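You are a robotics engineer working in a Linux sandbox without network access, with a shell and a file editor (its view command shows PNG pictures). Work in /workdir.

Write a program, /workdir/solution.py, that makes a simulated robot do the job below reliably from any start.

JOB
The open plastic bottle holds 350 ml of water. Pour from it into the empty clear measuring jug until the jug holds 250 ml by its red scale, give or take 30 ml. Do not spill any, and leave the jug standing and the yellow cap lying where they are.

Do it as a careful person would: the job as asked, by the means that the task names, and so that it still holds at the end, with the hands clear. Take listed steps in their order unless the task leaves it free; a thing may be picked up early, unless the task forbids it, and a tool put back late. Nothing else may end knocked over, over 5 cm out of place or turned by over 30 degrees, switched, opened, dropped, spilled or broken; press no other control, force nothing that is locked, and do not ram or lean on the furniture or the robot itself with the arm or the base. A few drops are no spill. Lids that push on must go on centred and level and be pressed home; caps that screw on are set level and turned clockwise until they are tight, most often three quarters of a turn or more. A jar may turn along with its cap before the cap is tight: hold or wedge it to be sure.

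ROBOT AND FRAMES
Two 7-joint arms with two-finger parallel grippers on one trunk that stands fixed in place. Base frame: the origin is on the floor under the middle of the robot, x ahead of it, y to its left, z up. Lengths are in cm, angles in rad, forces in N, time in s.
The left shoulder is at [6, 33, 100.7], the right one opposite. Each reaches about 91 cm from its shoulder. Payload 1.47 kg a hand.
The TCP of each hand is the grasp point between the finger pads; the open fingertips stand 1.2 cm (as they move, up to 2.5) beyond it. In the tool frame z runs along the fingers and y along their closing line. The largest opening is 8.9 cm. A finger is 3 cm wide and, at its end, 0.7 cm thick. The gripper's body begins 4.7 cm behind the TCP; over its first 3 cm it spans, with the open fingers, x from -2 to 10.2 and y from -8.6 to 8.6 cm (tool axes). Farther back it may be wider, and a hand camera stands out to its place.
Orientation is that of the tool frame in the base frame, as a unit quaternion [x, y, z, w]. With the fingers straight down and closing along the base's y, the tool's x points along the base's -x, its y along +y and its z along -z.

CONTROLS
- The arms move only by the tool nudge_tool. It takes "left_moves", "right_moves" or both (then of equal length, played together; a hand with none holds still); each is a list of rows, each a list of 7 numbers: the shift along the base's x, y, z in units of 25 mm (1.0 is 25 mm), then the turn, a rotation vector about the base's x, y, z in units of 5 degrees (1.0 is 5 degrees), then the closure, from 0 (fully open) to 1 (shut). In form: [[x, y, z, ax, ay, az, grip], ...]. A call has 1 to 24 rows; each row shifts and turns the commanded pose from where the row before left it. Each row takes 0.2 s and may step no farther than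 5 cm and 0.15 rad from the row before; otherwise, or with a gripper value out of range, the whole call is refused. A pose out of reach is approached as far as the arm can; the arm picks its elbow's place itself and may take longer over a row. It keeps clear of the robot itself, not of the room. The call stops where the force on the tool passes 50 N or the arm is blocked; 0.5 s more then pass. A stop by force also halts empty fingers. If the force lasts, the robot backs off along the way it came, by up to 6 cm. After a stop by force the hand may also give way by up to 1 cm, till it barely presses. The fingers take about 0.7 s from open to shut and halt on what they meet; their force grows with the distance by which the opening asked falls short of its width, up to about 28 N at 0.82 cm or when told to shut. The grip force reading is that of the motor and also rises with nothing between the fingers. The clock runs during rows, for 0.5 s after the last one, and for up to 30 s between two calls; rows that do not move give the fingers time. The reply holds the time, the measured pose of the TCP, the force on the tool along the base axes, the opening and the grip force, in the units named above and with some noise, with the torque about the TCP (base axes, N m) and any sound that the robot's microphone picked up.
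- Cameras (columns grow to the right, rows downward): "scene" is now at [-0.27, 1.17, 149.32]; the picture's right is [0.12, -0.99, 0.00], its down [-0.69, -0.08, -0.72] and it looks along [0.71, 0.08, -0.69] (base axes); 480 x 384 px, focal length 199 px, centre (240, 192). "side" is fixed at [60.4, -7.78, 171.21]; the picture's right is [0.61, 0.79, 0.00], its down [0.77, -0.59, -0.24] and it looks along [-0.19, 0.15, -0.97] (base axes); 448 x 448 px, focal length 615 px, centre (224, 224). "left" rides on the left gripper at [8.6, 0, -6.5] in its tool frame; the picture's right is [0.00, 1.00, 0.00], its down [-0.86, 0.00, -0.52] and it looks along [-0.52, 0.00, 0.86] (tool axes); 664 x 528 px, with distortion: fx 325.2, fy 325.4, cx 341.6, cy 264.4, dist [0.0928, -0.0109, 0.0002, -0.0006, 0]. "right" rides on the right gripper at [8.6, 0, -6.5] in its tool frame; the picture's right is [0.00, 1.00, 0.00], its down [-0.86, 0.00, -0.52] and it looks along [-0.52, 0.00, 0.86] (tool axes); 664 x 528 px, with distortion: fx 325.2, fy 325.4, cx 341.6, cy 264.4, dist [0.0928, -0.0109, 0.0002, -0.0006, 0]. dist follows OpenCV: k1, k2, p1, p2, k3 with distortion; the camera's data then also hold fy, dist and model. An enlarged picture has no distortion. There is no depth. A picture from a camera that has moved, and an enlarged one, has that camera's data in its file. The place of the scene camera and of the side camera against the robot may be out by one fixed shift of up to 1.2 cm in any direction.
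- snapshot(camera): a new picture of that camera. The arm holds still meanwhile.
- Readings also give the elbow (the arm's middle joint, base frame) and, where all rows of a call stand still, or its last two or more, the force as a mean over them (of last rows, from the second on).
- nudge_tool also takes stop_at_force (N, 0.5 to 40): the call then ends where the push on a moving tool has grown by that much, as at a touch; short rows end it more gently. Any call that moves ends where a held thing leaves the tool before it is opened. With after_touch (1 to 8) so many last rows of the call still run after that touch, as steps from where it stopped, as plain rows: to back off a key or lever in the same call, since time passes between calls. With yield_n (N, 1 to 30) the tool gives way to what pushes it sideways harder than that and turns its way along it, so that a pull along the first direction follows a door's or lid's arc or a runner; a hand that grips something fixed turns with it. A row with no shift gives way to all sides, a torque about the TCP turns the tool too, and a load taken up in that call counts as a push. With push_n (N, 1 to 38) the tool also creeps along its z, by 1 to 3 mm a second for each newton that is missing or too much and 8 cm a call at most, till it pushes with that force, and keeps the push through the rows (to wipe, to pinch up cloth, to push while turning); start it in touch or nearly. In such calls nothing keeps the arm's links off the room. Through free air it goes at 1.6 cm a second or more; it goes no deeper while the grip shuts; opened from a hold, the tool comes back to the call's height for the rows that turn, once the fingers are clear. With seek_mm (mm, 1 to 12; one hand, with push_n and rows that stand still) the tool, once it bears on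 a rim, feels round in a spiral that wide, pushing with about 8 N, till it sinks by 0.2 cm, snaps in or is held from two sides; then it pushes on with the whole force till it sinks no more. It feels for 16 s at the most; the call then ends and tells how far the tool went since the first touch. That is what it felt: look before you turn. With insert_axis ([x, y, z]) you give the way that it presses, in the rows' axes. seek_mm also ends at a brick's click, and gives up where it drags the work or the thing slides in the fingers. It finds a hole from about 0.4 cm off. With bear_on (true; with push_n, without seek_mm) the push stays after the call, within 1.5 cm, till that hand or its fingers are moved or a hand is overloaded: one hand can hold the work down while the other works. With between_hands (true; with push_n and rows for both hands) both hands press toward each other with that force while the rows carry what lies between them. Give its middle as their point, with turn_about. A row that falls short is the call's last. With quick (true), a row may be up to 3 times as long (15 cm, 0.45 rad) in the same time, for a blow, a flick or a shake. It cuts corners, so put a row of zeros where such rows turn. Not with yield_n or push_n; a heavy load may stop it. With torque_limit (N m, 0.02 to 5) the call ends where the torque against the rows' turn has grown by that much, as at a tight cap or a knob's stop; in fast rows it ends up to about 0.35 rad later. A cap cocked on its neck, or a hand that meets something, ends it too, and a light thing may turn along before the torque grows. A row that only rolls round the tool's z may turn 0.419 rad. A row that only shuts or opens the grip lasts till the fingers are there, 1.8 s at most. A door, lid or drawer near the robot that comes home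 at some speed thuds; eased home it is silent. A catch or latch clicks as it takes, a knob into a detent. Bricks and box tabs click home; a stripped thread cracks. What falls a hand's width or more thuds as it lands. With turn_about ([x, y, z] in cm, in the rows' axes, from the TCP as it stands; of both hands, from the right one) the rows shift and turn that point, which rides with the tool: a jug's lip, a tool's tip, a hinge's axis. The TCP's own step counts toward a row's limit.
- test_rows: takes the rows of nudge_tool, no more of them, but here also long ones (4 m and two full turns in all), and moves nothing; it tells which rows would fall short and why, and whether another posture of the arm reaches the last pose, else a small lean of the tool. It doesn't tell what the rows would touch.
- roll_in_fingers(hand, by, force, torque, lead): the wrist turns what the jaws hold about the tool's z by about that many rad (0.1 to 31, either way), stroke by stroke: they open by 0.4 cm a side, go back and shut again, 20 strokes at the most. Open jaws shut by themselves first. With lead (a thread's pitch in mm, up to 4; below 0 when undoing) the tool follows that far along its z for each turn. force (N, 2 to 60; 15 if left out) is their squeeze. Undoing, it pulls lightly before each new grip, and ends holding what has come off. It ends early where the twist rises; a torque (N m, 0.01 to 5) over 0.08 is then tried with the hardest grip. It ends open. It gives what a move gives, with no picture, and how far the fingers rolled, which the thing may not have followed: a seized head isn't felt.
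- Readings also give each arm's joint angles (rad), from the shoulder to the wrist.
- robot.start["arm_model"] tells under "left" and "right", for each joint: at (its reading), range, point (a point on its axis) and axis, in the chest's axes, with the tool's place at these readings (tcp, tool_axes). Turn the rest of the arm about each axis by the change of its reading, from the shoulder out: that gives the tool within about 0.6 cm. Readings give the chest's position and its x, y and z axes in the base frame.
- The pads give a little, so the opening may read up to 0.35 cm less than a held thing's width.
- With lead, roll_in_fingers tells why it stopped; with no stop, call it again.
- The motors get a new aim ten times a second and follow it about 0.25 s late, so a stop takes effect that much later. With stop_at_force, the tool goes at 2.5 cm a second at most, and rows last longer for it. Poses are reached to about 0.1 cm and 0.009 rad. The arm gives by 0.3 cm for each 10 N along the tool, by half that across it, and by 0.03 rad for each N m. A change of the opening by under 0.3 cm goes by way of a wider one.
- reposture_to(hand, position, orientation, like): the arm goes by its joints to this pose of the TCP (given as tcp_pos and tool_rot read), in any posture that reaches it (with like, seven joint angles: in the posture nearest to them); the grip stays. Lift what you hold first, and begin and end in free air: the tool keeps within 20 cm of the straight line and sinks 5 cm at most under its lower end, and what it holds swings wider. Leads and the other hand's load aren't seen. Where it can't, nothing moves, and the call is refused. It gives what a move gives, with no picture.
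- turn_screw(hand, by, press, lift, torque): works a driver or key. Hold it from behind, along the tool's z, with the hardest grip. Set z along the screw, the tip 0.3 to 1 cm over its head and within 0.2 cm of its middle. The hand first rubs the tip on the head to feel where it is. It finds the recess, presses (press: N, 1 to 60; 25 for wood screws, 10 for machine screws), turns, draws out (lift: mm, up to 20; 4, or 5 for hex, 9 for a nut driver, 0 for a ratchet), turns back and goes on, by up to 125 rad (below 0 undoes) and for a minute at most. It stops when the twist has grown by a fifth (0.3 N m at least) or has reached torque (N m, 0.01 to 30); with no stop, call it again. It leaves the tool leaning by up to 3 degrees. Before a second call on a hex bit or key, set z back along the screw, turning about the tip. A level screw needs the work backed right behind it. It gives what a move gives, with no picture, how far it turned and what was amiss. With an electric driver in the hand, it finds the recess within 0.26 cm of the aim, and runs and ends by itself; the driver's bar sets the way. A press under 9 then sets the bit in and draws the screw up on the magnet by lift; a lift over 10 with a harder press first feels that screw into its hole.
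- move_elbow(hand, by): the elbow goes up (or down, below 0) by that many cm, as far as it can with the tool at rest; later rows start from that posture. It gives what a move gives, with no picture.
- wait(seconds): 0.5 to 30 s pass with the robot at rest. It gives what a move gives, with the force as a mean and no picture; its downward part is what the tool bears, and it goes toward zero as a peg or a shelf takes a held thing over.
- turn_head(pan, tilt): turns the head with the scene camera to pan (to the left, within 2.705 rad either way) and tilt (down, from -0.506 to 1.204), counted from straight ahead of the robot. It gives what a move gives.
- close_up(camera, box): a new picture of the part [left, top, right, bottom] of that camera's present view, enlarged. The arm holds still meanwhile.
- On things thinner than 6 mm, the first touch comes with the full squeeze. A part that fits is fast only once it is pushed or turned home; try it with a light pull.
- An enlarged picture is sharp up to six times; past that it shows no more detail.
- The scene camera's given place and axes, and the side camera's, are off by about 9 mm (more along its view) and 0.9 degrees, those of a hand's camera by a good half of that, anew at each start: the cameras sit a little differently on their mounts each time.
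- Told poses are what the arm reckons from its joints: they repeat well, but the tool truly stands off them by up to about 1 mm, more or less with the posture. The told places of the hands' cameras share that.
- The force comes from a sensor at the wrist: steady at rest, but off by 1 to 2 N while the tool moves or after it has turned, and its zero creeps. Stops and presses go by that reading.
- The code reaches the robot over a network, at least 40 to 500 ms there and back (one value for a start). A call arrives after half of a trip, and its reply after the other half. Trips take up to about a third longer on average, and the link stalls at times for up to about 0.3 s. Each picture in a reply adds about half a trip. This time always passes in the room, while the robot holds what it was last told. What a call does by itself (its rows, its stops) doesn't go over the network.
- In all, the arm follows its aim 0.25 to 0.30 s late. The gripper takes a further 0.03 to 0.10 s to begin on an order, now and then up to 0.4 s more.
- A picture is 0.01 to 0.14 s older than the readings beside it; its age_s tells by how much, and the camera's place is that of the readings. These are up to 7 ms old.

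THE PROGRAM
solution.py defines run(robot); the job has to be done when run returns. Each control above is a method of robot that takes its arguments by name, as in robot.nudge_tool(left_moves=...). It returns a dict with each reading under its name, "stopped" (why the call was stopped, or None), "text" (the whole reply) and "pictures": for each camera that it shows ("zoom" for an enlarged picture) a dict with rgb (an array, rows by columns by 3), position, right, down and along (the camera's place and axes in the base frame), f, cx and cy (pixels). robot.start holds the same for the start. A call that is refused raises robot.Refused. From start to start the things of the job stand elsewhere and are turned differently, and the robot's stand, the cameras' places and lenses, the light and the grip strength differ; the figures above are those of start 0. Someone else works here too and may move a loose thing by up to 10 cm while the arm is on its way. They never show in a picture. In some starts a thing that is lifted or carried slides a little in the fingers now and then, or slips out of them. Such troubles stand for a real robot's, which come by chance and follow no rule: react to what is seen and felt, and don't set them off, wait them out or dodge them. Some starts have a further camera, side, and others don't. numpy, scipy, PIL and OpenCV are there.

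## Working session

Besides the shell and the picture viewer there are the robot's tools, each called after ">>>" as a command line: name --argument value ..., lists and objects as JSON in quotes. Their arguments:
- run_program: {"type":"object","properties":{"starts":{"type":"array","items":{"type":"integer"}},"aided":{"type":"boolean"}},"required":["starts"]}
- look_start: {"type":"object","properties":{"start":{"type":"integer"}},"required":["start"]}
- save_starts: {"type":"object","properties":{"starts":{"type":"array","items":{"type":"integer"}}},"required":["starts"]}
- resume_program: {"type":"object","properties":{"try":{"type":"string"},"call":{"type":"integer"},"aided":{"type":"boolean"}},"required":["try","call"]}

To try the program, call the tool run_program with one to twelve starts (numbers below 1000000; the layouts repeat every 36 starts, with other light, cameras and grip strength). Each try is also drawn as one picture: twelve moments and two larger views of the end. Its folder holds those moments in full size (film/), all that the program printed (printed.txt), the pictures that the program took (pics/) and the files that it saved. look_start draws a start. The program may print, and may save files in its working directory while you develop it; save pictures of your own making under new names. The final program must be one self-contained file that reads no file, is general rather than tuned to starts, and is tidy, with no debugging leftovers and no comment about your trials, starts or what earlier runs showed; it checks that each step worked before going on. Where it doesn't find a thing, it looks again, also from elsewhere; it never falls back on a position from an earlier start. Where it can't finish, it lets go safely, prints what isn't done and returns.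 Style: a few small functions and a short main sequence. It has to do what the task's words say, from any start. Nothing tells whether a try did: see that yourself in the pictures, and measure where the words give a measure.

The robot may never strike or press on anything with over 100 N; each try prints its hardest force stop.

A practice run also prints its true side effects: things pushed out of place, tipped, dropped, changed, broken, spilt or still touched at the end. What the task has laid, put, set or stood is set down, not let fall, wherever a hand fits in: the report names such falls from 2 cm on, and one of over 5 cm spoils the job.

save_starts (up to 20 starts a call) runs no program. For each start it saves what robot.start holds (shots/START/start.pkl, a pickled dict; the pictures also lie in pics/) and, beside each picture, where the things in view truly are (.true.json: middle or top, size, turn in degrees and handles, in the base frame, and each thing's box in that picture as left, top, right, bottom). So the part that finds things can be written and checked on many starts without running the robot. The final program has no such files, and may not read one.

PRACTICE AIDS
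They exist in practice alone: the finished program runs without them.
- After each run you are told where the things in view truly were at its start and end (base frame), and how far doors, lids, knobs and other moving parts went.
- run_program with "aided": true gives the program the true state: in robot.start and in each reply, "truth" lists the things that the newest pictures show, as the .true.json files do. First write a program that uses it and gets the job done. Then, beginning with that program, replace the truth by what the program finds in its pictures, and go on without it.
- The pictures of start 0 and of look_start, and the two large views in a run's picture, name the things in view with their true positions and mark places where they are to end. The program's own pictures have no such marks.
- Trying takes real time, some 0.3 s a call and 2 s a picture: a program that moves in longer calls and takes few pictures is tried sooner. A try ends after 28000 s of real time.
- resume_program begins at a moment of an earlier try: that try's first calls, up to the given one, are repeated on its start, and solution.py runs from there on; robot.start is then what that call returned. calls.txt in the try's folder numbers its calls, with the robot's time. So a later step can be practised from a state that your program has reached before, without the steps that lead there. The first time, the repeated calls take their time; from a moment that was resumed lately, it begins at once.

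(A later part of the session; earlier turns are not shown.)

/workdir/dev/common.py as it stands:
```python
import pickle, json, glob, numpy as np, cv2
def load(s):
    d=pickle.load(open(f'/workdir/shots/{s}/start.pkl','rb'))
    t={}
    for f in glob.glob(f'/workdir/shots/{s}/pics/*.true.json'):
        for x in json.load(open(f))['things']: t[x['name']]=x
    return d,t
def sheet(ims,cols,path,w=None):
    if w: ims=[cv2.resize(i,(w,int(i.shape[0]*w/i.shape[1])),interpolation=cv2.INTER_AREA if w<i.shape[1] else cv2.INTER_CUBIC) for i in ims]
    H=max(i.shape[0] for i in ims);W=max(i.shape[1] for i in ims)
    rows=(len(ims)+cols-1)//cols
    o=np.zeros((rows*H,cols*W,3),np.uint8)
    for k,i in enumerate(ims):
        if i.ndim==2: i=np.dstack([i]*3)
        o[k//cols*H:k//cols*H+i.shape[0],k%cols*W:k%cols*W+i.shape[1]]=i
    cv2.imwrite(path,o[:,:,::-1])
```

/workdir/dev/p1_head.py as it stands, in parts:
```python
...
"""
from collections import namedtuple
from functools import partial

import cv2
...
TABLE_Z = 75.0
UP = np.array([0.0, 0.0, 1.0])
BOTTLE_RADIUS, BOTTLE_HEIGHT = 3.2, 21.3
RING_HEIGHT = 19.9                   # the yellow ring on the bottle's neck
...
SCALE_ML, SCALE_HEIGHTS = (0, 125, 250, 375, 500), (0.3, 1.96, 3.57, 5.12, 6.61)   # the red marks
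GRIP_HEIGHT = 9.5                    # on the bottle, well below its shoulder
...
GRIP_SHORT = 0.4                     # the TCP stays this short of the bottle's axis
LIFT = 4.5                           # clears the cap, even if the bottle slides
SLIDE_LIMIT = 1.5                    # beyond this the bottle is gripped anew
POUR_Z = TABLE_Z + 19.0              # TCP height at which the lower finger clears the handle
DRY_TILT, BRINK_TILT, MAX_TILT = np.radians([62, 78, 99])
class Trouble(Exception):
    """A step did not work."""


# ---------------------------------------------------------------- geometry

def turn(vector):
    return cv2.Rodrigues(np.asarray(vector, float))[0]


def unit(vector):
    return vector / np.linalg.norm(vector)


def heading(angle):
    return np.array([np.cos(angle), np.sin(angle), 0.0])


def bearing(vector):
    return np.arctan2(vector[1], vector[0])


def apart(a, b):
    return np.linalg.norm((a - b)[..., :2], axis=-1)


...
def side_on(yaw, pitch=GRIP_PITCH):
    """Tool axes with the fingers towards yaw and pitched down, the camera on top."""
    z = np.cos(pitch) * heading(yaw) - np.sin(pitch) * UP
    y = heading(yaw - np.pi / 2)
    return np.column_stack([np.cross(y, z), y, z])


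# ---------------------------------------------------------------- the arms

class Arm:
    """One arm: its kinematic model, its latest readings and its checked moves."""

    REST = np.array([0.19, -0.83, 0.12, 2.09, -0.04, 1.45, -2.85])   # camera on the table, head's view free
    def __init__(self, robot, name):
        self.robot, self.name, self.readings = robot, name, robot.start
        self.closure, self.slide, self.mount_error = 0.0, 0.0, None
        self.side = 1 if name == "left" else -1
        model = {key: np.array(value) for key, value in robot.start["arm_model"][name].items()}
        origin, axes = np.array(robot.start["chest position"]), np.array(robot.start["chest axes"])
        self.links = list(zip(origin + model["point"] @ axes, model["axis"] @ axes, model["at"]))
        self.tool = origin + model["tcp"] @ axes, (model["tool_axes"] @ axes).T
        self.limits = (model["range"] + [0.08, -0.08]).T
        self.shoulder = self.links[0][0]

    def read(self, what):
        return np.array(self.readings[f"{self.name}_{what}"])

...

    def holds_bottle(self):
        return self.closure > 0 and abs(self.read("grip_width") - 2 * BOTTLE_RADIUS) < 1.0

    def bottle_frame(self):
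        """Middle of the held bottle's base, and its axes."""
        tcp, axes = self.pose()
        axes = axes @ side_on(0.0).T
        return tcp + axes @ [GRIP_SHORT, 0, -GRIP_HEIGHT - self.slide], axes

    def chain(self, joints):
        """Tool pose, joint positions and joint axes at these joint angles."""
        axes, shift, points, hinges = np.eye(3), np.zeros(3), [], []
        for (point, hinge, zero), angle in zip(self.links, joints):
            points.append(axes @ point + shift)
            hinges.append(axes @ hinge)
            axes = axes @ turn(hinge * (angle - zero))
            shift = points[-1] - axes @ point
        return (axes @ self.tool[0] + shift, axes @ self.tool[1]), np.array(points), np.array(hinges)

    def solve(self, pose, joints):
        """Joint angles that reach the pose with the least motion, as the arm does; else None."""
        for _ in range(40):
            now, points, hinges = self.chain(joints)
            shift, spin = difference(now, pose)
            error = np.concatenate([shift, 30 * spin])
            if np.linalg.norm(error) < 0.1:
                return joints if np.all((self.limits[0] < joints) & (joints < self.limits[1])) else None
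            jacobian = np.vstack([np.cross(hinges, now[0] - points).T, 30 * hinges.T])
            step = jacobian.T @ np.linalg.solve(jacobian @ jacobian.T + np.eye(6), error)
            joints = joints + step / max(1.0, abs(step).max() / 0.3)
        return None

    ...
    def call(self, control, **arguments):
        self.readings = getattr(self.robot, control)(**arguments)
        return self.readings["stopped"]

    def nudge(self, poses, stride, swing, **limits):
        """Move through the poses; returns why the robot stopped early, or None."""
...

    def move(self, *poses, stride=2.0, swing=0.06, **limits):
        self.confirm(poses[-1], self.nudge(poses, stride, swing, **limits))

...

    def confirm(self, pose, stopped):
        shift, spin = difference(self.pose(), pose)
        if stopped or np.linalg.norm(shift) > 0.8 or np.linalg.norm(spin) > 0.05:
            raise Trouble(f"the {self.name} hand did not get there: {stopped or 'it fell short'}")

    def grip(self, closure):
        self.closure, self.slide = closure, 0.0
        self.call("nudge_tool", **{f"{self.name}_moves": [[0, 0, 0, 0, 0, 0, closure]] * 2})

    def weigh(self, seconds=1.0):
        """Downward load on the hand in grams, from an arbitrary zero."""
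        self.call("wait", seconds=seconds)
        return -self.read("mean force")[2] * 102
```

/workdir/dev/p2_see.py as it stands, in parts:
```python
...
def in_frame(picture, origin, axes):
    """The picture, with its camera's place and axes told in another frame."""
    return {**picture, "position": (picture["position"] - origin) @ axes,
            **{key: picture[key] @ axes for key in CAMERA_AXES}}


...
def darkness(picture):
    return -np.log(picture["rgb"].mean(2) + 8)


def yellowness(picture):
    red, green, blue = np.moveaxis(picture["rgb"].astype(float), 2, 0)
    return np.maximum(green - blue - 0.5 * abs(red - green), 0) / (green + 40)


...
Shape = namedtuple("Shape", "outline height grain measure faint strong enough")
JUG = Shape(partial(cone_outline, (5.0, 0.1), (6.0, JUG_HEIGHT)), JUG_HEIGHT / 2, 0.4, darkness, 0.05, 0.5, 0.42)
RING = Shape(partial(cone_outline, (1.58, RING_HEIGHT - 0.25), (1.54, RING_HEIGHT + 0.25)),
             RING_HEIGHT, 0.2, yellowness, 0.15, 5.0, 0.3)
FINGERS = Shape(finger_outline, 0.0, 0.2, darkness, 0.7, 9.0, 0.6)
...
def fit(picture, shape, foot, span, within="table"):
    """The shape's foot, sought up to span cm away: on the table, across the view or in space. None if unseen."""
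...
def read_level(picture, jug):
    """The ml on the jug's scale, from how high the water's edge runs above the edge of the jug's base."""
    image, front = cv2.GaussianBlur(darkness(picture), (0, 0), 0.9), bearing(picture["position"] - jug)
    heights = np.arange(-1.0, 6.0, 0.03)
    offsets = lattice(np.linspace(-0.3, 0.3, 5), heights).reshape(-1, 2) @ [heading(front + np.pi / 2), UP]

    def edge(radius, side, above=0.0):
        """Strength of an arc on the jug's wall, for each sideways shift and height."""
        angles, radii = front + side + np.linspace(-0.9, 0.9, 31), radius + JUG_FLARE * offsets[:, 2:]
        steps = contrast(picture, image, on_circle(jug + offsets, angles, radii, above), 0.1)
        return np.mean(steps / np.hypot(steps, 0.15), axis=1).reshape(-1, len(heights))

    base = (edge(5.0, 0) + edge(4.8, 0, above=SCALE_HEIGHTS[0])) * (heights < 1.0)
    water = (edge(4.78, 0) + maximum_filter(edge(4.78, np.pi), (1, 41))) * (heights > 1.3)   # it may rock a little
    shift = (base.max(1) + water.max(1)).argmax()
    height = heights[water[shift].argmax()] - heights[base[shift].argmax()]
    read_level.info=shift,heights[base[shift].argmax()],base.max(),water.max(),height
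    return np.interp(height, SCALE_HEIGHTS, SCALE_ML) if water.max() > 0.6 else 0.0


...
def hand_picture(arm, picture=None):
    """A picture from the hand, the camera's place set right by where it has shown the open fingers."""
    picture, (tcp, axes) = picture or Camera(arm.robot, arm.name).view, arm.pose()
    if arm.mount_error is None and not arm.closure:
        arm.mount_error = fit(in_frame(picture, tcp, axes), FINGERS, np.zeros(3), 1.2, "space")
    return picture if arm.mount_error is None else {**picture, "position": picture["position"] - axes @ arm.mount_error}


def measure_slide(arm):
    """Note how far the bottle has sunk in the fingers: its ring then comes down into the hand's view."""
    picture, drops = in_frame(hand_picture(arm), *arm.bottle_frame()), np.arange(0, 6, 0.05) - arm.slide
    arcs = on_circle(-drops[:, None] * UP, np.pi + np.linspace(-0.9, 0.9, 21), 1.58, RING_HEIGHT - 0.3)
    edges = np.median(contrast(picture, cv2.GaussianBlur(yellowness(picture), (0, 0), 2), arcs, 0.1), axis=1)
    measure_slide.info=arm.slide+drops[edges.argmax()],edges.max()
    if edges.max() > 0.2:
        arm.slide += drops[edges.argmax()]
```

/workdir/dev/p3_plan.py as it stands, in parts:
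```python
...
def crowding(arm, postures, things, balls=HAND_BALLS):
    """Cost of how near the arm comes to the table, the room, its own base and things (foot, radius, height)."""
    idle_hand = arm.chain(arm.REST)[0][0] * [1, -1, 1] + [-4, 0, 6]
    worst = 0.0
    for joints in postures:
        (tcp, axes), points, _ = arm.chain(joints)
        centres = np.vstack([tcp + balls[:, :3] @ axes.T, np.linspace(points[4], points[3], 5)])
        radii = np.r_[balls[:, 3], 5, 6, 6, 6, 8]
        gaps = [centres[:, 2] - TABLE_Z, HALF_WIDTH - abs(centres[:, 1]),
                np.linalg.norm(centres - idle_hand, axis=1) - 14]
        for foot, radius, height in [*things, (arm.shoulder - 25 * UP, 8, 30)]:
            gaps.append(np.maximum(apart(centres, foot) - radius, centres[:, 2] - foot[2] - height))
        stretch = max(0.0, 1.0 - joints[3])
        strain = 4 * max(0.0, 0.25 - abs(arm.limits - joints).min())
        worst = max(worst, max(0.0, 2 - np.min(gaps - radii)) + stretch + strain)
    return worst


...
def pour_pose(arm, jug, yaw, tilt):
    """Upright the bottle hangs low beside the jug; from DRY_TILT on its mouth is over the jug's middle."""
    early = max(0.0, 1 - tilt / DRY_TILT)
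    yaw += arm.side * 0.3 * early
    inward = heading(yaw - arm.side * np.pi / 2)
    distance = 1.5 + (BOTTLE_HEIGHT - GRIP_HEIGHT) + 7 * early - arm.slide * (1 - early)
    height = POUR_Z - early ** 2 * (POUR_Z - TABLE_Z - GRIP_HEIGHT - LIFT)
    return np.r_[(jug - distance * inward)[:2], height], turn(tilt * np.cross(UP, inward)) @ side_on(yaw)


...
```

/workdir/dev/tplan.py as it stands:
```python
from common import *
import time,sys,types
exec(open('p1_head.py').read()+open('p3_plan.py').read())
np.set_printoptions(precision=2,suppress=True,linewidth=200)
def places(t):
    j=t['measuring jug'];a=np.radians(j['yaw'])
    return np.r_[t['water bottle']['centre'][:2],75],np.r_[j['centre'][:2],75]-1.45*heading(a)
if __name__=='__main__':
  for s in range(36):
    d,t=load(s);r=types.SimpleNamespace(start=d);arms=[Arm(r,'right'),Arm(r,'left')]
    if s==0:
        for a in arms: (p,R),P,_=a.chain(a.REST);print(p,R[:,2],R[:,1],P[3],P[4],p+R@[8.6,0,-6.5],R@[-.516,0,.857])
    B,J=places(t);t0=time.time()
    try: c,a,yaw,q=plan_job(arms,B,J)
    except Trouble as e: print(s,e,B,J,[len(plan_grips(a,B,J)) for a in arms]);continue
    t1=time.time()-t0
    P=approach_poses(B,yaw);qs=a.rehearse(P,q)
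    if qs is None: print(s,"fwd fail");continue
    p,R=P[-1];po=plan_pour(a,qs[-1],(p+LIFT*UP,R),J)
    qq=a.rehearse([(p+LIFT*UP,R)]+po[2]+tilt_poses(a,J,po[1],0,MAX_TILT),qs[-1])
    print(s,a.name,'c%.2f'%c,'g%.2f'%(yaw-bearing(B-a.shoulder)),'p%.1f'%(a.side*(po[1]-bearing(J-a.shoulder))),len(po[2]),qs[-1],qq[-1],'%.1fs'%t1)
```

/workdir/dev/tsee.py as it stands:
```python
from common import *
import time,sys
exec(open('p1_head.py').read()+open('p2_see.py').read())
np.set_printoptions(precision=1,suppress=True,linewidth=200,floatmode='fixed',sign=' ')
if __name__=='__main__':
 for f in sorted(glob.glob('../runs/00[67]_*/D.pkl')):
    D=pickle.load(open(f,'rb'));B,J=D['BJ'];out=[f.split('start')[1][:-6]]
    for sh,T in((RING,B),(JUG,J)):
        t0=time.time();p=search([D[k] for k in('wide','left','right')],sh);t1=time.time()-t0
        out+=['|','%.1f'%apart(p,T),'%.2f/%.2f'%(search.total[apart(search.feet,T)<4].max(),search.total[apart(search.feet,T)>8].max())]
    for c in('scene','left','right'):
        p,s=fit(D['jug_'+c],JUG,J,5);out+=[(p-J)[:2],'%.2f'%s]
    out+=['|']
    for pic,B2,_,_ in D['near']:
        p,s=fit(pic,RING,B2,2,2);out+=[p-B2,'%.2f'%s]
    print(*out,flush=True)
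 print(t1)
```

View /workdir/pics/a.png

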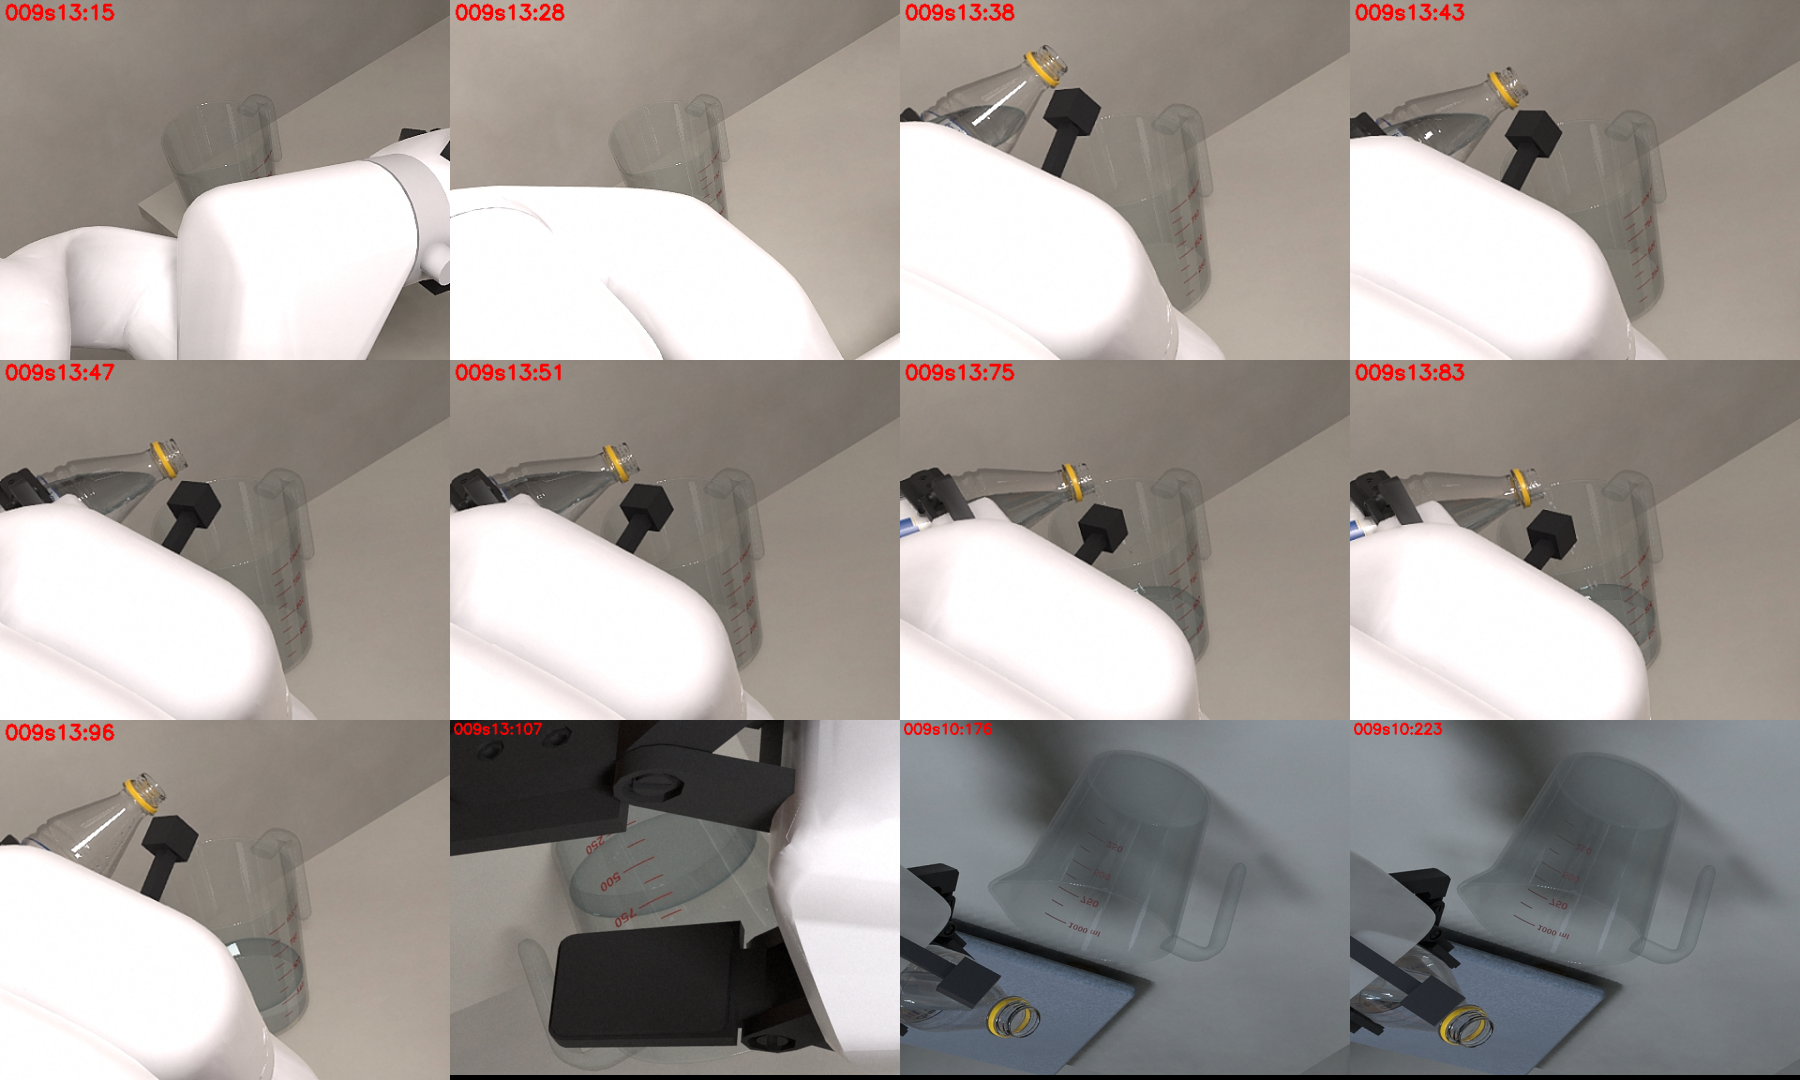

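```bash
cd /workdir/dev; cat > j3.py <<'E'
import tsee
from tsee import *
np.set_printoptions(precision=2)
D=pickle.load(open('/tmp/jugs.pkl','rb'))
dk=darkness
def tint(p):
    r,g,b=np.moveaxis(np.log(p['rgb']+8.),2,0);return dk(p)+2.5*(g-r)
sh=JUG._replace(measure=tint);R=[]
for name,cam,pic,J in D:
    fit(pic,sh,J,10);s,f=fit.score,fit.foot
    tsee.darkness=dk;m1=read_level(pic,f);i1=read_level.info
    tsee.darkness=tint;m2=read_level(pic,f);i2=read_level.info
    R.append((s,apart(f,J),m1,i1[2],i1[3],m2,i2[2],i2[3]))
    if s<.52 or i2[2]<1 or abs(m1-m2)>6: print(name,cam,np.array(R[-1]))
R=np.array(R);g=R[R[:,0]>.52];w=g[:,2]>0
for k in(3,6): print('base',np.percentile(g[:,k],[0,5,50]),'water',np.percentile(g[w,k+1],[0,5,50]),'dry',np.percentile(g[~w,k+1],[50,95,100]))
print((g[w,5]-g[w,2]).mean(),(g[w,5]-g[w,2]).std(),w.sum())
E
python j3.py
```

```text
008s0:46 scene [  0.66   0.25  70.03   1.50   0.63  63.25   1.55   0.90]
008s1:55 scene [   0.47    2.16  135.87    1.27    1.06  133.54    1.39    1.49]
008s1:78 scene [   0.63    2.15  266.94    1.32    1.37  259.68    1.46    1.74]
008s3:13 right [ 0.50  1.67  0.00  1.18  0.20  0.00  1.30  0.16]
008s3:49 scene [  0.61   1.13   0.00   1.37   0.40  79.07   1.46   0.65]
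009s10:15 scene [ 0.34  0.75  0.00  0.00  0.13  0.00  0.00  0.17]
009s10:16 left [ 0.51  0.61  0.00  1.23  0.27  0.00  1.34  0.20]
009s10:28 scene [ 0.59  0.82  0.00  0.37  0.29  0.00  0.38  0.35]
009s10:41 scene [ 0.49  1.18  0.00  0.96  0.11  0.00  1.12  0.18]
009s10:42 left [ 0.45  0.76  0.00  1.14  0.21  0.00  1.26  0.25]
009s10:175 scene [ 0.45  1.24  0.00  0.91  0.13  0.00  1.07  0.21]
009s10:176 left [ 0.44  0.77  0.00  1.13  0.23  0.00  1.28  0.30]
009s10:213 scene [ 0.53  0.72  0.00  0.20  0.30  0.00  0.20  0.36]
009s10:223 left [ 0.46  0.81  0.00  1.09  0.25  0.00  1.26  0.31]
009s10:264 scene [  0.07  11.96   0.00   0.00   0.04   0.00   0.00   0.06]
009s12:15 scene [  0.23  10.44   0.00   0.29   0.43   0.00   0.34   0.52]
009s12:16 right [ 0.47  0.77  0.00  0.35  0.17  0.00  0.53  0.20]
009s12:53 scene [  0.59   1.61   0.00   1.31   0.45  85.84   1.35   0.70]
009s13:15 scene [ 0.35  2.28  0.00 -0.00  0.11  0.00 -0.00  0.16]
009s13:28 scene [ 0.44  2.18  0.00  0.00  0.23  0.00  0.01  0.17]
009s13:38 scene [ 0.24  8.85  0.00  0.32  0.22  0.00  0.43  0.28]
009s13:43 scene [ 0.37  2.30  0.00  0.40  0.14  0.00  0.46  0.16]
009s13:47 scene [ 0.34  2.30  0.00  0.26  0.13  0.00  0.32  0.14]
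009s13:51 scene [ 0.24  8.23  0.00  0.29  0.29  0.00  0.30  0.39]
009s13:75 scene [  0.31  10.40   0.00   0.38   0.41   0.00   0.57   0.49]
009s13:83 scene [ 0.31  2.29  0.00  0.06  0.45  0.00  0.11  0.58]
009s13:84 right [   0.65    1.24  219.72    1.37    1.14  226.71    1.47    1.17]
009s13:96 scene [ 0.22  7.76  0.00  0.32  0.25  0.00  0.38  0.38]
009s13:107 right [ 0.21  9.73  0.00  0.14  0.46  0.00  0.24  0.51]
009s2:67 scene [   0.62    1.13  217.39    1.32    1.13  224.38    1.46    1.45]
009s4:162 scene [  0.58   1.31   0.00   1.44   0.40  60.99   1.51   0.69]
009s5:15 scene [ 0.46  0.86  0.00  0.19  0.49  0.00  0.20  0.50]
009s6:70 scene [ 0.44  0.75  0.00  1.14  0.15  0.00  1.21  0.27]
009s7:52 scene [  0.65   0.51   0.00   1.32   0.42  74.55   1.42   0.78]
009s9:11 scene [ 0.50  1.10  0.00  1.08  0.13  0.00  1.21  0.19]
009s9:35 scene [ 0.47  1.04  0.00  1.08  0.14  0.00  1.23  0.19]
009s9:42 scene [ 0.52  0.76  0.00  1.08  0.16  0.00  1.23  0.17]
009s9:51 scene [ 0.49  0.70  0.00  1.22  0.17  0.00  1.37  0.23]
009s9:54 scene [  0.51   0.81  92.62   1.25   0.97  90.36   1.43   1.41]
base [ 0.20  1.07  1.21] water [ 0.63  0.93  1.19] dry [ 0.20  0.37  0.45]
base [ 0.20  1.18  1.32] water [ 0.90  1.18  1.57] dry [ 0.24  0.50  0.78]
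-0.920568101682031 3.1411495485594956 46
```

```bash
cd /workdir/dev; mkdir -p bak1; cp p?_*.py dev_tail.py bak1/; python - <<'E'
import re
s=open('p1_head.py').read()
s=s.replace('''from collections import namedtuple
''','''from collections import namedtuple
from contextlib import suppress
''')
s=s.replace('''SLIDE_LIMIT = 1.5 ''','''SLIDE_LIMIT = 2.0 ''')
s=s.replace('''LIFT = 4.5  ''','''RING_IN_GRIP = np.array([GRIP_SHORT, 0.0, RING_HEIGHT - GRIP_HEIGHT])
LIFT = 4.5  ''')
s=s.replace('''    """A step did not work."""
''','''    """A step did not work."""


class Slid(Trouble):
    """The bottle is still held, but has slid too far in the fingers."""
''')
s=s.replace('''def apart(a, b):''','''def on_table(point):
    return np.r_[point[:2], TABLE_Z]


def apart(a, b):''')
s=s.replace('''    return np.column_stack([np.cross(y, z), y, z])
''','''    return np.column_stack([np.cross(y, z), y, z])


def bottle_in_grip(ring):
    """Base and axes of the bottle in the grip's frame, given its ring: it slides and pivots between the pads."""
    axes = turn(np.cross(UP, unit(ring - [np.clip(ring[0], -0.5, 1.7), 0, 0])))
    return ring - RING_HEIGHT * axes[:, 2], axes
''')
s=s.replace("self.closure, self.slide, self.mount_error = 0.0, 0.0, None","self.closure, self.ring, self.mount_error = 0.0, RING_IN_GRIP, None")
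s=s.replace('''        self.limits = (model["range"] + [0.08, -0.08]).T
''','''        self.limits = model["range"].T
''')
a=s.index('    def bottle_frame(self):');b=s.index('    def chain(self')
s=s[:a]+'''    def slide(self):
        return RING_IN_GRIP[2] - self.ring[2]

    def bottle_pose(self):
        (tcp, frame), (base, axes) = self.grip_frame(), bottle_in_grip(self.ring)
        return tcp + frame @ base, frame @ axes

    def holding(self, foot, yaw):
        """The pose in which the held bottle is upright with its base at foot."""
        base, axes = bottle_in_grip(self.ring)
        frame = turn(yaw * UP) @ axes.T
        return foot - frame @ base, frame @ side_on(0.0)

'''+s[b:]
s=s.replace('''    def holds_bottle(self):''','''    def yaw(self):
        return bearing(self.pose()[1][:, 2])

    def grip_frame(self):
        """The TCP, and axes that ride with the hand: ahead, left and up when it takes the bottle."""
        tcp, axes = self.pose()
        return tcp, axes @ side_on(0.0).T

    def holds_bottle(self):''')
s=s.replace("return joints if np.all((self.limits[0] < joints) & (joints < self.limits[1])) else None","return joints")
a=s.index('    def move(self');b=s.index('    def confirm(')
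s=s[:a]+'''    def move(self, *poses, stride=2.0, swing=0.06):
        self.confirm(poses[-1], self.nudge(poses, stride, swing))

    def take_posture(self, joints, detours=3):
        """Go there by the joints; where the robot finds no way, go half-way first."""
        pose = self.chain(joints)[0]
        try:
            self.confirm(pose, self.call("reposture_to", hand=self.name, position=pose[0].tolist(), like=joints.tolist(),
                                         orientation=Rotation.from_matrix(pose[1]).as_quat().tolist()))
        except self.robot.Refused:
            if not detours:
                raise
            for posture in ((self.read("joint angles") + joints) / 2, joints):
                self.take_posture(posture, detours - 1)

'''+s[b:]
s=s.replace("self.closure, self.slide = closure, 0.0","self.closure, self.ring = closure, RING_IN_GRIP")
s=s[:s.index('\n    def weigh(')]
open('p1_head.py','w').write(s)

s=open('p2_see.py').read()
s=s.replace('''def yellowness(''','''def tint(picture):
    """The clear jug and its water make what lies behind them a little darker and greener."""
    red, green, _ = np.moveaxis(np.log(picture["rgb"] + 8.0), 2, 0)
    return darkness(picture) + 2.5 * (green - red)


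def yellowness(''')
s=s.replace("0.4, darkness, 0.05, 0.5, 0.42)","0.4, tint, 0.05, 0.5, 0.43)")
s=s.replace('''runs above the edge of the jug's base."""
    image, front = cv2.GaussianBlur(darkness(picture)''','''runs above that of the base; None if hidden."""
    image, front = cv2.GaussianBlur(tint(picture)''')
s=s.replace('''    return np.interp(height, SCALE_HEIGHTS, SCALE_ML) if water.max() > 0.6 else 0.0''','''    if base.max() < 0.8:
        return None
    return np.interp(height, SCALE_HEIGHTS, SCALE_ML) if water.max() > 0.7 else 0.0''')
s=s[:s.index('def measure_slide')]+'''def see_hold(arm):
    """Note where the held bottle's ring is: it comes down into the hand's view only if the bottle slides."""
    picture, ring = in_frame(hand_picture(arm), *arm.grip_frame()), np.array([1.7, 0.0, 6.8])
    if np.mean(yellowness(picture) > 0.3) < 0.003:
        return
    for span in (3.0, 1.4, 0.6):
        base, axes = bottle_in_grip(ring)
        offset = fit(in_frame(picture, base, axes), RING, np.zeros(3), span, "space")
        if offset is None:
            return
        arm.ring = ring = ring + axes @ offset


'''
open('p2_see.py','w').write(s)
E
cat > h3.py <<'E'
import tsee,types
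from tsee import *
D=pickle.load(open('/tmp/held.pkl','rb'))
for name,pic,d,tilt,ht in D:
    tsee.hand_picture=lambda a:pic
    a=types.SimpleNamespace(ring=RING_IN_GRIP,grip_frame=lambda:(np.zeros(3),np.eye(3)));fit.score=0
    t0=time.time();see_hold(a);b,R=bottle_in_grip(a.ring)
    if fit.score or d[2]<-.9: print(name,d,tilt,round(ht),'| ring',a.ring,'centre',b+10.63*R[:,2]-[0,0,1.13],'lean %.0f'%np.degrees(np.arccos(R[2,2])),'%.2f %.1fs'%(fit.score,time.time()-t0),'%.4f'%np.mean(yellowness(pic)>.3))
E
python h3.py
```

```text
009s0:26 [ 1.1  0.0 -4.6] 0 0 | ring [ 1.5  0.0  5.7] centre [ 1.5 -0.0 -4.7] lean 0 0.80 0.6s 0.0103
009s0:28 [ 1.1  0.0 -4.6] 0 0 | ring [ 1.5  0.0  5.7] centre [ 1.5 -0.0 -4.7] lean 0 0.80 0.5s 0.0103
009s10:46 [-0.0 -0.2 -1.1] 4 0 | ring [ 0.1 -0.3  8.9] centre [ 0.1  0.0 -1.5] lean 2 0.50 0.6s 0.0859
009s10:129 [ 0.6 -0.2 -2.8] 1 0 | ring [ 0.9 -0.2  7.3] centre [ 0.9  0.1 -3.1] lean 2 0.73 0.6s 0.0212
009s10:131 [ 0.6 -0.2 -2.8] 1 0 | ring [ 0.9 -0.2  7.3] centre [ 0.9  0.1 -3.1] lean 2 0.73 0.7s 0.0212
009s10:170 [ 0.2 -0.1 -1.0] 62 62 | ring [  0.4   0.0  10.4] centre [ 0.4  0.0  0.0] lean 0 0.00 0.0s 0.0025
009s10:212 [ 0.6 -0.3 -2.8] 1 0 | ring [ 1.0 -0.2  7.5] centre [ 1.0  0.1 -2.9] lean 2 0.72 0.8s 0.0222
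009s10:217 [ 0.6 -0.2 -2.8] 0 0 | ring [ 1.0 -0.2  7.5] centre [ 1.0  0.1 -2.9] lean 2 0.73 0.6s 0.0231
009s10:221 [ 0.6 -0.2 -3.1] 62 62 | ring [ 0.9 -0.3  7.3] centre [ 0.9  0.1 -3.1] lean 2 0.70 0.6s 0.0214
009s10:226 [ 0.5 -0.2 -3.1] 1 0 | ring [ 0.7 -0.2  7.1] centre [ 0.7  0.1 -3.3] lean 1 0.71 0.6s 0.0173
009s10:258 [ 1.3 -0.2 -4.8] 0 0 | ring [ 1.7 -0.2  5.3] centre [ 1.7  0.1 -5.1] lean 2 0.80 0.6s 0.0094
009s10:260 [ 1.3 -0.2 -4.8] 0 0 | ring [ 1.7 -0.2  5.3] centre [ 1.7  0.1 -5.1] lean 2 0.80 0.6s 0.0094
009s4:26 [-0.0  0.0 -1.9] 0 0 | ring [ 0.5 -0.1  8.5] centre [ 0.5  0.0 -1.9] lean 0 0.78 0.7s 0.0462
009s4:28 [-0.0  0.0 -1.9] 0 0 | ring [ 0.5 -0.1  8.5] centre [ 0.5  0.0 -1.9] lean 0 0.78 0.7s 0.0465
009s4:74 [-0.2  0.0 -1.3] 4 0 | ring [-0.5 -0.1  9.0] centre [-0.5  0.0 -1.4] lean 1 0.66 0.8s 0.0799
009s4:76 [-0.2  0.0 -1.3] 4 0 | ring [-0.5 -0.1  9.0] centre [-0.5  0.0 -1.4] lean 1 0.67 0.6s 0.0796
009s4:106 [ 0.9 -0.0 -4.1] 4 0 | ring [ 0.6 -0.1  6.3] centre [ 0.6  0.0 -4.1] lean 1 0.82 0.6s 0.0186
009s4:108 [ 0.9 -0.0 -4.1] 4 0 | ring [ 0.6 -0.1  6.3] centre [ 0.6  0.0 -4.1] lean 1 0.82 0.7s 0.0185
009s4:137 [ 0.2 -0.0  0.1] 0 0 | ring [  0.4   0.0  10.4] centre [ 0.4  0.0  0.0] lean 0 0.08 0.4s 0.0031
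009s6:26 [ 0.5 -0.1 -4.6] 1 0 | ring [ 1.0  0.2  5.5] centre [ 1.0 -0.1 -4.9] lean 2 0.81 0.5s 0.0090
009s6:28 [ 0.5 -0.1 -4.6] 1 0 | ring [ 1.0  0.2  5.5] centre [ 1.0 -0.1 -4.9] lean 2 0.81 0.5s 0.0090
009s6:61 [ 0.3  0.2 -4.5] 24 0 | ring [ 4.7 -1.4  4.1] centre [-0.2  0.9 -4.5] lean 36 0.70 0.5s 0.0047
009s6:65 [ 0.2  0.3 -4.6] 53 62 | ring [ 6.9 -2.1  2.4] centre [ 0.1  0.7 -4.3] lean 53 0.31 0.5s 0.0045
009s6:75 [ 0.2  0.2 -4.8] 21 1 | ring [ 6.1 -1.2  2.4] centre [-0.8  0.7 -4.6] lean 51 0.35 0.5s 0.0046
009s8:26 [ 0.2 -0.0  0.0] 1 0 | ring [  0.4   0.0  10.4] centre [ 0.4  0.0  0.0] lean 0 0.11 0.4s 0.0030
009s8:34 [ 0.2 -0.1 -0.2] 62 62 | ring [  0.4   0.0  10.4] centre [ 0.4  0.0  0.0] lean 0 0.24 0.4s 0.0043
```

```bash
cd /workdir/dev; python - <<'E'
s=open('p1_head.py').read()
a=s.index('def bottle_in_grip');b=s.index('# ---------------------------------------------------------------- the arms')
s=s[:a]+'''def bottle_in_grip(ring):
    """Base and axes of the bottle in the grip's frame, given its ring: it leans about its middle, if at all."""
    ahead, left, up = ring - RING_IN_GRIP
    axes = turn(np.cross(UP, unit([ahead + 0.15 * up, left, RING_HEIGHT - BOTTLE_HEIGHT / 2])))
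    return ring - RING_HEIGHT * axes[:, 2], axes


'''+s[b:]
open('p1_head.py','w').write(s)
s=open('p2_see.py').read()
s=s[:s.index('def see_hold')]+'''def see_hold(arm):
    """Note where the held bottle's ring is: it comes down into the hand's view only if the bottle slides."""
    picture = in_frame(hand_picture(arm), *arm.grip_frame())
    if np.mean(yellowness(picture) > 0.3) > 0.002:
        foot = fit(picture, RING, np.array([1.8, 0.0, -GRIP_HEIGHT - 3.6]), 3.0, "space")
        if foot is not None:
            arm.ring = foot + RING_HEIGHT * UP


'''
open('p2_see.py','w').write(s)
E
python h3.py
```

```text
009s0:26 [ 1.1  0.0 -4.6] 0 0 | ring [ 1.5  0.0  5.7] centre [ 1.1 -0.0 -4.7] lean 2 0.79 0.4s 0.0103
009s0:28 [ 1.1  0.0 -4.6] 0 0 | ring [ 1.5  0.0  5.7] centre [ 1.1 -0.0 -4.7] lean 2 0.79 0.4s 0.0103
009s10:46 [-0.0 -0.2 -1.1] 4 0 | ring [-0.3 -0.2  9.1] centre [ 0.6 -0.0 -1.3] lean 6 0.68 0.4s 0.0859
009s10:129 [ 0.6 -0.2 -2.8] 1 0 | ring [ 0.9 -0.2  7.3] centre [ 0.9  0.0 -3.1] lean 1 0.75 0.4s 0.0212
009s10:131 [ 0.6 -0.2 -2.8] 1 0 | ring [ 0.9 -0.2  7.3] centre [ 0.9  0.0 -3.1] lean 1 0.74 0.4s 0.0212
009s10:170 [ 0.2 -0.1 -1.0] 62 62 | ring [  0.4   0.0  10.4] centre [ 0.4  0.0  0.0] lean 0 0.19 0.4s 0.0025
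009s10:180 [ 0.3 -0.2 -0.7] 2 0 | ring [  0.4   0.0  10.4] centre [ 0.4  0.0  0.0] lean 0 0.14 0.4s 0.0022
009s10:212 [ 0.6 -0.3 -2.8] 1 0 | ring [ 0.9 -0.2  7.5] centre [ 0.8  0.0 -2.9] lean 2 0.72 0.4s 0.0222
009s10:217 [ 0.6 -0.2 -2.8] 0 0 | ring [ 1.0 -0.2  7.4] centre [ 0.8  0.0 -2.9] lean 2 0.73 0.4s 0.0231
009s10:221 [ 0.6 -0.2 -3.1] 62 62 | ring [ 0.9 -0.3  7.3] centre [ 0.9  0.0 -3.1] lean 2 0.71 0.4s 0.0214
009s10:226 [ 0.5 -0.2 -3.1] 1 0 | ring [ 0.7 -0.2  7.1] centre [ 0.9  0.0 -3.3] lean 2 0.72 0.4s 0.0173
009s10:258 [ 1.3 -0.2 -4.8] 0 0 | ring [ 1.7 -0.2  5.4] centre [ 1.2 -0.0 -5.0] lean 3 0.80 0.4s 0.0094
009s10:260 [ 1.3 -0.2 -4.8] 0 0 | ring [ 1.7 -0.2  5.3] centre [ 1.2 -0.0 -5.1] lean 3 0.80 0.4s 0.0094
009s4:26 [-0.0  0.0 -1.9] 0 0 | ring [ 0.4 -0.1  8.5] centre [ 0.7  0.0 -1.9] lean 2 0.77 0.4s 0.0462
009s4:28 [-0.0  0.0 -1.9] 0 0 | ring [ 0.4 -0.1  8.5] centre [ 0.7  0.0 -1.9] lean 2 0.78 0.4s 0.0465
009s4:70 [ 0.1 -0.0 -0.0] 0 0 | ring [  0.4   0.0  10.4] centre [ 0.4  0.0  0.0] lean 0 0.07 0.4s 0.0029
009s4:74 [-0.2  0.0 -1.3] 4 0 | ring [-0.6 -0.1  9.0] centre [ 0.6 -0.0 -1.3] lean 7 0.66 0.4s 0.0799
009s4:76 [-0.2  0.0 -1.3] 4 0 | ring [-0.5 -0.1  9.0] centre [ 0.6 -0.0 -1.3] lean 7 0.67 0.4s 0.0796
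009s4:106 [ 0.9 -0.0 -4.1] 4 0 | ring [ 0.6 -0.1  6.2] centre [ 1.0  0.0 -4.2] lean 3 0.81 0.4s 0.0186
009s4:108 [ 0.9 -0.0 -4.1] 4 0 | ring [ 0.6 -0.1  6.2] centre [ 1.0  0.0 -4.2] lean 3 0.81 0.4s 0.0185
009s4:137 [ 0.2 -0.0  0.1] 0 0 | ring [  0.4   0.0  10.4] centre [ 0.4  0.0  0.0] lean 0 0.08 0.4s 0.0031
009s6:26 [ 0.5 -0.1 -4.6] 1 0 | ring [ 1.0  0.2  5.4] centre [ 1.1 -0.0 -5.0] lean 1 0.81 0.4s 0.0090
009s6:28 [ 0.5 -0.1 -4.6] 1 0 | ring [ 1.0  0.2  5.4] centre [ 1.1 -0.0 -5.0] lean 1 0.81 0.4s 0.0090
009s6:61 [ 0.3  0.2 -4.5] 24 0 | ring [ 5.1 -1.5  4.7] centre [ 1.7 -0.2 -5.0] lean 23 0.39 0.4s 0.0047
009s6:65 [ 0.2  0.3 -4.6] 53 62 | ring [ 5.0 -2.0  4.6] centre [ 1.7 -0.2 -5.0] lean 24 0.39 0.4s 0.0045
009s6:75 [ 0.2  0.2 -4.8] 21 1 | ring [ 5.2 -1.2  4.0] centre [ 1.8 -0.1 -5.7] lean 23 0.45 0.4s 0.0046
009s8:26 [ 0.2 -0.0  0.0] 1 0 | ring [  0.4   0.0  10.4] centre [ 0.4  0.0  0.0] lean 0 0.11 0.4s 0.0030
009s8:34 [ 0.2 -0.1 -0.2] 62 62 | ring [  0.4   0.0  10.4] centre [ 0.4  0.0  0.0] lean 0 0.25 0.4s 0.0043
```

```bash
cd /workdir/dev; sed -i 's/yellowness, 0.15, 5.0, 0.3)/yellowness, 0.15, 5.0, 0.33)/' p2_see.py; python - <<'E'
s=open('p3_plan.py').read()
s=s.replace('''        stretch = max(0.0, 1.0 - joints[3])
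        strain = 4 * max(0.0, 0.25 - abs(arm.limits - joints).min())
''','''        stretch = 15 * max(0.0, 1.1 - joints[3]) ** 2
        strain = 15 * max(0.0, 0.25 - min(*(joints - arm.limits[0]), *(arm.limits[1] - joints))) ** 2
''')
s=s.replace('''    distance = 1.5 + (BOTTLE_HEIGHT - GRIP_HEIGHT) + 7 * early - arm.slide * (1 - early)
    height = POUR_Z - early ** 2 * (POUR_Z - TABLE_Z - GRIP_HEIGHT - LIFT)
    return np.r_[(jug - distance * inward)[:2], height], turn(tilt * np.cross(UP, inward)) @ side_on(yaw)''','''    distance = 1.5 + (BOTTLE_HEIGHT - GRIP_HEIGHT) + 7 * early - arm.slide() * (1 - early)
    height = POUR_HEIGHT - early ** 2 * (POUR_HEIGHT - GRIP_HEIGHT - LIFT - arm.slide())
    return jug - distance * inward - heading(yaw) + height * UP, turn(tilt * np.cross(UP, inward)) @ side_on(yaw)''')
open('p3_plan.py','w').write(s)
s=open('p1_head.py').read()
s=s.replace("POUR_Z = TABLE_Z + 19.0              # TCP height at which","POUR_HEIGHT = 19.0                   # of the TCP, so that")
open('p1_head.py','w').write(s)
s=open('tplan.py').read()
s=s.replace("qs[-1],qq[-1],","'q4 grip %.2f min %.2f'%(qs[-1][3],min(q[3] for q in qq[3:])),qq[-1],")
open('tplan.py','w').write(s)
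E
python tplan.py
```

```text
[ 34.14 -24.12 122.87] [ 0.43 -0.   -0.9 ] [ 0.01  1.   -0.  ] [-11.87 -35.81 124.31] [ 16.9  -26.17 141.99] [ 23.57 -24.06 125.02] [ 0.84 -0.01 -0.55]
[ 34.13  24.13 122.87] [ 0.43  0.   -0.9 ] [-0.01  1.    0.  ] [-11.89  35.79 124.31] [ 16.89  26.17 141.98] [ 23.57  24.07 125.01] [ 0.84  0.01 -0.55]
0 right c0.24 g0.25 p-0.0 1 q4 grip 2.41 min 1.97 [ 0.87  0.96 -0.57  1.97  0.12 -1.26 -1.3 ] 0.5s
1 left c1.71 g0.50 p0.6 1 q4 grip 2.47 min 1.93 [ 0.68  0.95 -0.45  1.93  1.2  -1.15 -1.87] 2.4s
2 left c0.65 g0.50 p0.0 3 q4 grip 2.38 min 1.67 [ 0.72  1.38 -1.08  1.67  0.24 -1.   -0.78] 0.8s
3 right c2.09 g0.00 p-0.0 1 q4 grip 0.73 min 1.30 [ 0.85  1.31 -0.74  1.3   0.23 -0.86 -1.16] 0.2s
4 right c0.18 g0.25 p-0.0 1 q4 grip 2.38 min 1.47 [ 0.87  1.25 -0.77  1.47  0.21 -0.95 -1.12] 0.6s
5 left c0.30 g0.00 p0.0 3 q4 grip 2.14 min 1.54 [ 0.74  1.36 -1.    1.54  0.24 -0.95 -0.88] 0.4s
6 right c0.06 g0.00 p-0.0 1 q4 grip 1.94 min 1.10 [ 0.52  1.43 -0.86  1.1   0.29 -0.74 -1.07] 0.2s
7 right c1.20 g-0.75 p-0.0 1 q4 grip 2.54 min 1.82 [ 0.96  1.09 -0.71  1.82  0.16 -1.16 -1.18] 1.1s
8 right c0.41 g0.00 p0.2 1 q4 grip 2.27 min 1.08 [ 1.04  1.55 -1.05  1.08  0.83 -0.52 -1.32] 1.0s
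9 right c1.29 g-0.25 p0.2 1 q4 grip 2.26 min 0.87 [ 1.03  1.55 -0.91  0.87  0.98 -0.51 -1.63] 1.7s
10 right c0.71 g0.00 p0.2 3 q4 grip 1.87 min 1.84 [ 0.74  1.18 -0.85  1.84  0.51 -0.96 -1.19] 1.1s
11 right c3.05 g0.00 p0.2 1 q4 grip 0.87 min 0.75 [ 0.77  1.85 -1.82  0.8   0.82 -0.14 -0.6 ] 0.5s
12 left c0.30 g0.00 p0.0 3 q4 grip 1.75 min 1.39 [ 0.67  1.38 -0.96  1.39  0.25 -0.87 -0.94] 0.5s
13 left c1.23 g0.00 p0.6 1 q4 grip 2.04 min 1.89 [ 0.76  0.98 -0.5   1.89  1.23 -1.11 -1.87] 2.2s
14 left c0.56 g0.00 p0.0 3 q4 grip 2.14 min 0.97 [ 0.42  1.55 -1.09  0.97  0.35 -0.63 -0.9 ] 2.2s
15 right c0.43 g-0.25 p-0.0 3 q4 grip 2.30 min 1.47 [ 0.7   1.38 -1.01  1.47  0.25 -0.91 -0.87] 0.9s
16 right c0.66 g-0.50 p-0.0 3 q4 grip 2.41 min 1.46 [ 0.62  1.34 -0.93  1.46  0.24 -0.91 -0.97] 0.7s
17 left c0.30 g0.00 p0.0 3 q4 grip 2.20 min 1.11 [ 0.6   1.49 -1.02  1.11  0.31 -0.72 -0.92] 0.7s
18 left c0.59 g0.50 p0.0 3 q4 grip 2.33 min 1.75 [ 0.85  1.28 -0.98  1.75  0.21 -1.07 -0.9 ] 0.6s
19 left c0.52 g0.25 p0.0 3 q4 grip 1.59 min 1.04 [ 0.59  1.54 -1.1   1.04  0.33 -0.67 -0.86] 0.7s
20 left c1.94 g0.75 p0.0 3 q4 grip 1.60 min 2.00 [ 1.11  1.25 -1.03  2.    0.2  -1.22 -0.83] 0.7s
21 right c0.42 g0.00 p0.2 1 q4 grip 2.14 min 1.06 [ 0.67  1.48 -0.89  1.06  0.82 -0.58 -1.48] 0.4s
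22 left c0.30 g0.00 p0.0 3 q4 grip 2.07 min 1.41 [ 0.76  1.39 -0.99  1.41  0.25 -0.87 -0.9 ] 0.5s
23 right c0.70 g0.00 p0.2 3 q4 grip 1.98 min 1.16 [ 0.8   1.61 -1.21  1.16  0.75 -0.48 -1.07] 1.5s
24 left c0.49 g-0.50 p0.0 1 q4 grip 2.42 min 1.29 [ 0.66  1.46 -1.07  1.29  0.28 -0.79 -0.84] 0.9s
25 left c0.30 g0.00 p0.0 3 q4 grip 2.13 min 1.44 [ 0.81  1.33 -0.9   1.44  0.24 -0.91 -0.99] 0.5s
26 left c0.55 g0.00 p0.2 1 q4 grip 2.21 min 1.16 [ 0.66  1.66 -1.31  1.16  0.72 -0.44 -0.93] 2.1s
27 left c0.30 g0.00 p0.0 3 q4 grip 1.78 min 1.48 [ 0.75  1.36 -0.97  1.48  0.24 -0.91 -0.92] 0.7s
28 left c0.70 g0.00 p0.2 3 q4 grip 1.97 min 1.17 [ 0.69  1.59 -1.18  1.17  0.75 -0.5  -1.1 ] 2.0s
29 right c0.00 g0.00 p-0.0 1 q4 grip 2.21 min 1.11 [ 0.81  1.44 -0.9   1.11  0.29 -0.74 -1.04] 0.5s
30 left c0.55 g-0.25 p0.2 1 q4 grip 2.35 min 1.14 [ 0.77  1.71 -1.42  1.14  0.68 -0.38 -0.79] 2.1s
31 left c1.10 g0.00 p0.4 3 q4 grip 1.71 min 1.87 [ 0.76  1.07 -0.66  1.87  0.9  -0.98 -1.59] 1.8s
32 left c0.30 g0.00 p0.0 3 q4 grip 1.42 min 1.58 [ 0.62  1.33 -0.97  1.58  0.23 -0.97 -0.91] 1.2s
33 right c0.44 g0.00 p0.2 1 q4 grip 2.07 min 1.05 [ 0.71  1.51 -0.96  1.05  0.84 -0.55 -1.43] 0.5s
34 left c0.55 g-0.25 p0.2 1 q4 grip 2.35 min 1.13 [ 0.71  1.64 -1.27  1.13  0.76 -0.44 -1.02] 1.6s
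35 left c0.70 g0.00 p0.2 3 q4 grip 2.00 min 1.56 [ 0.72  1.41 -1.04  1.56  0.58 -0.73 -1.05] 1.9s
```

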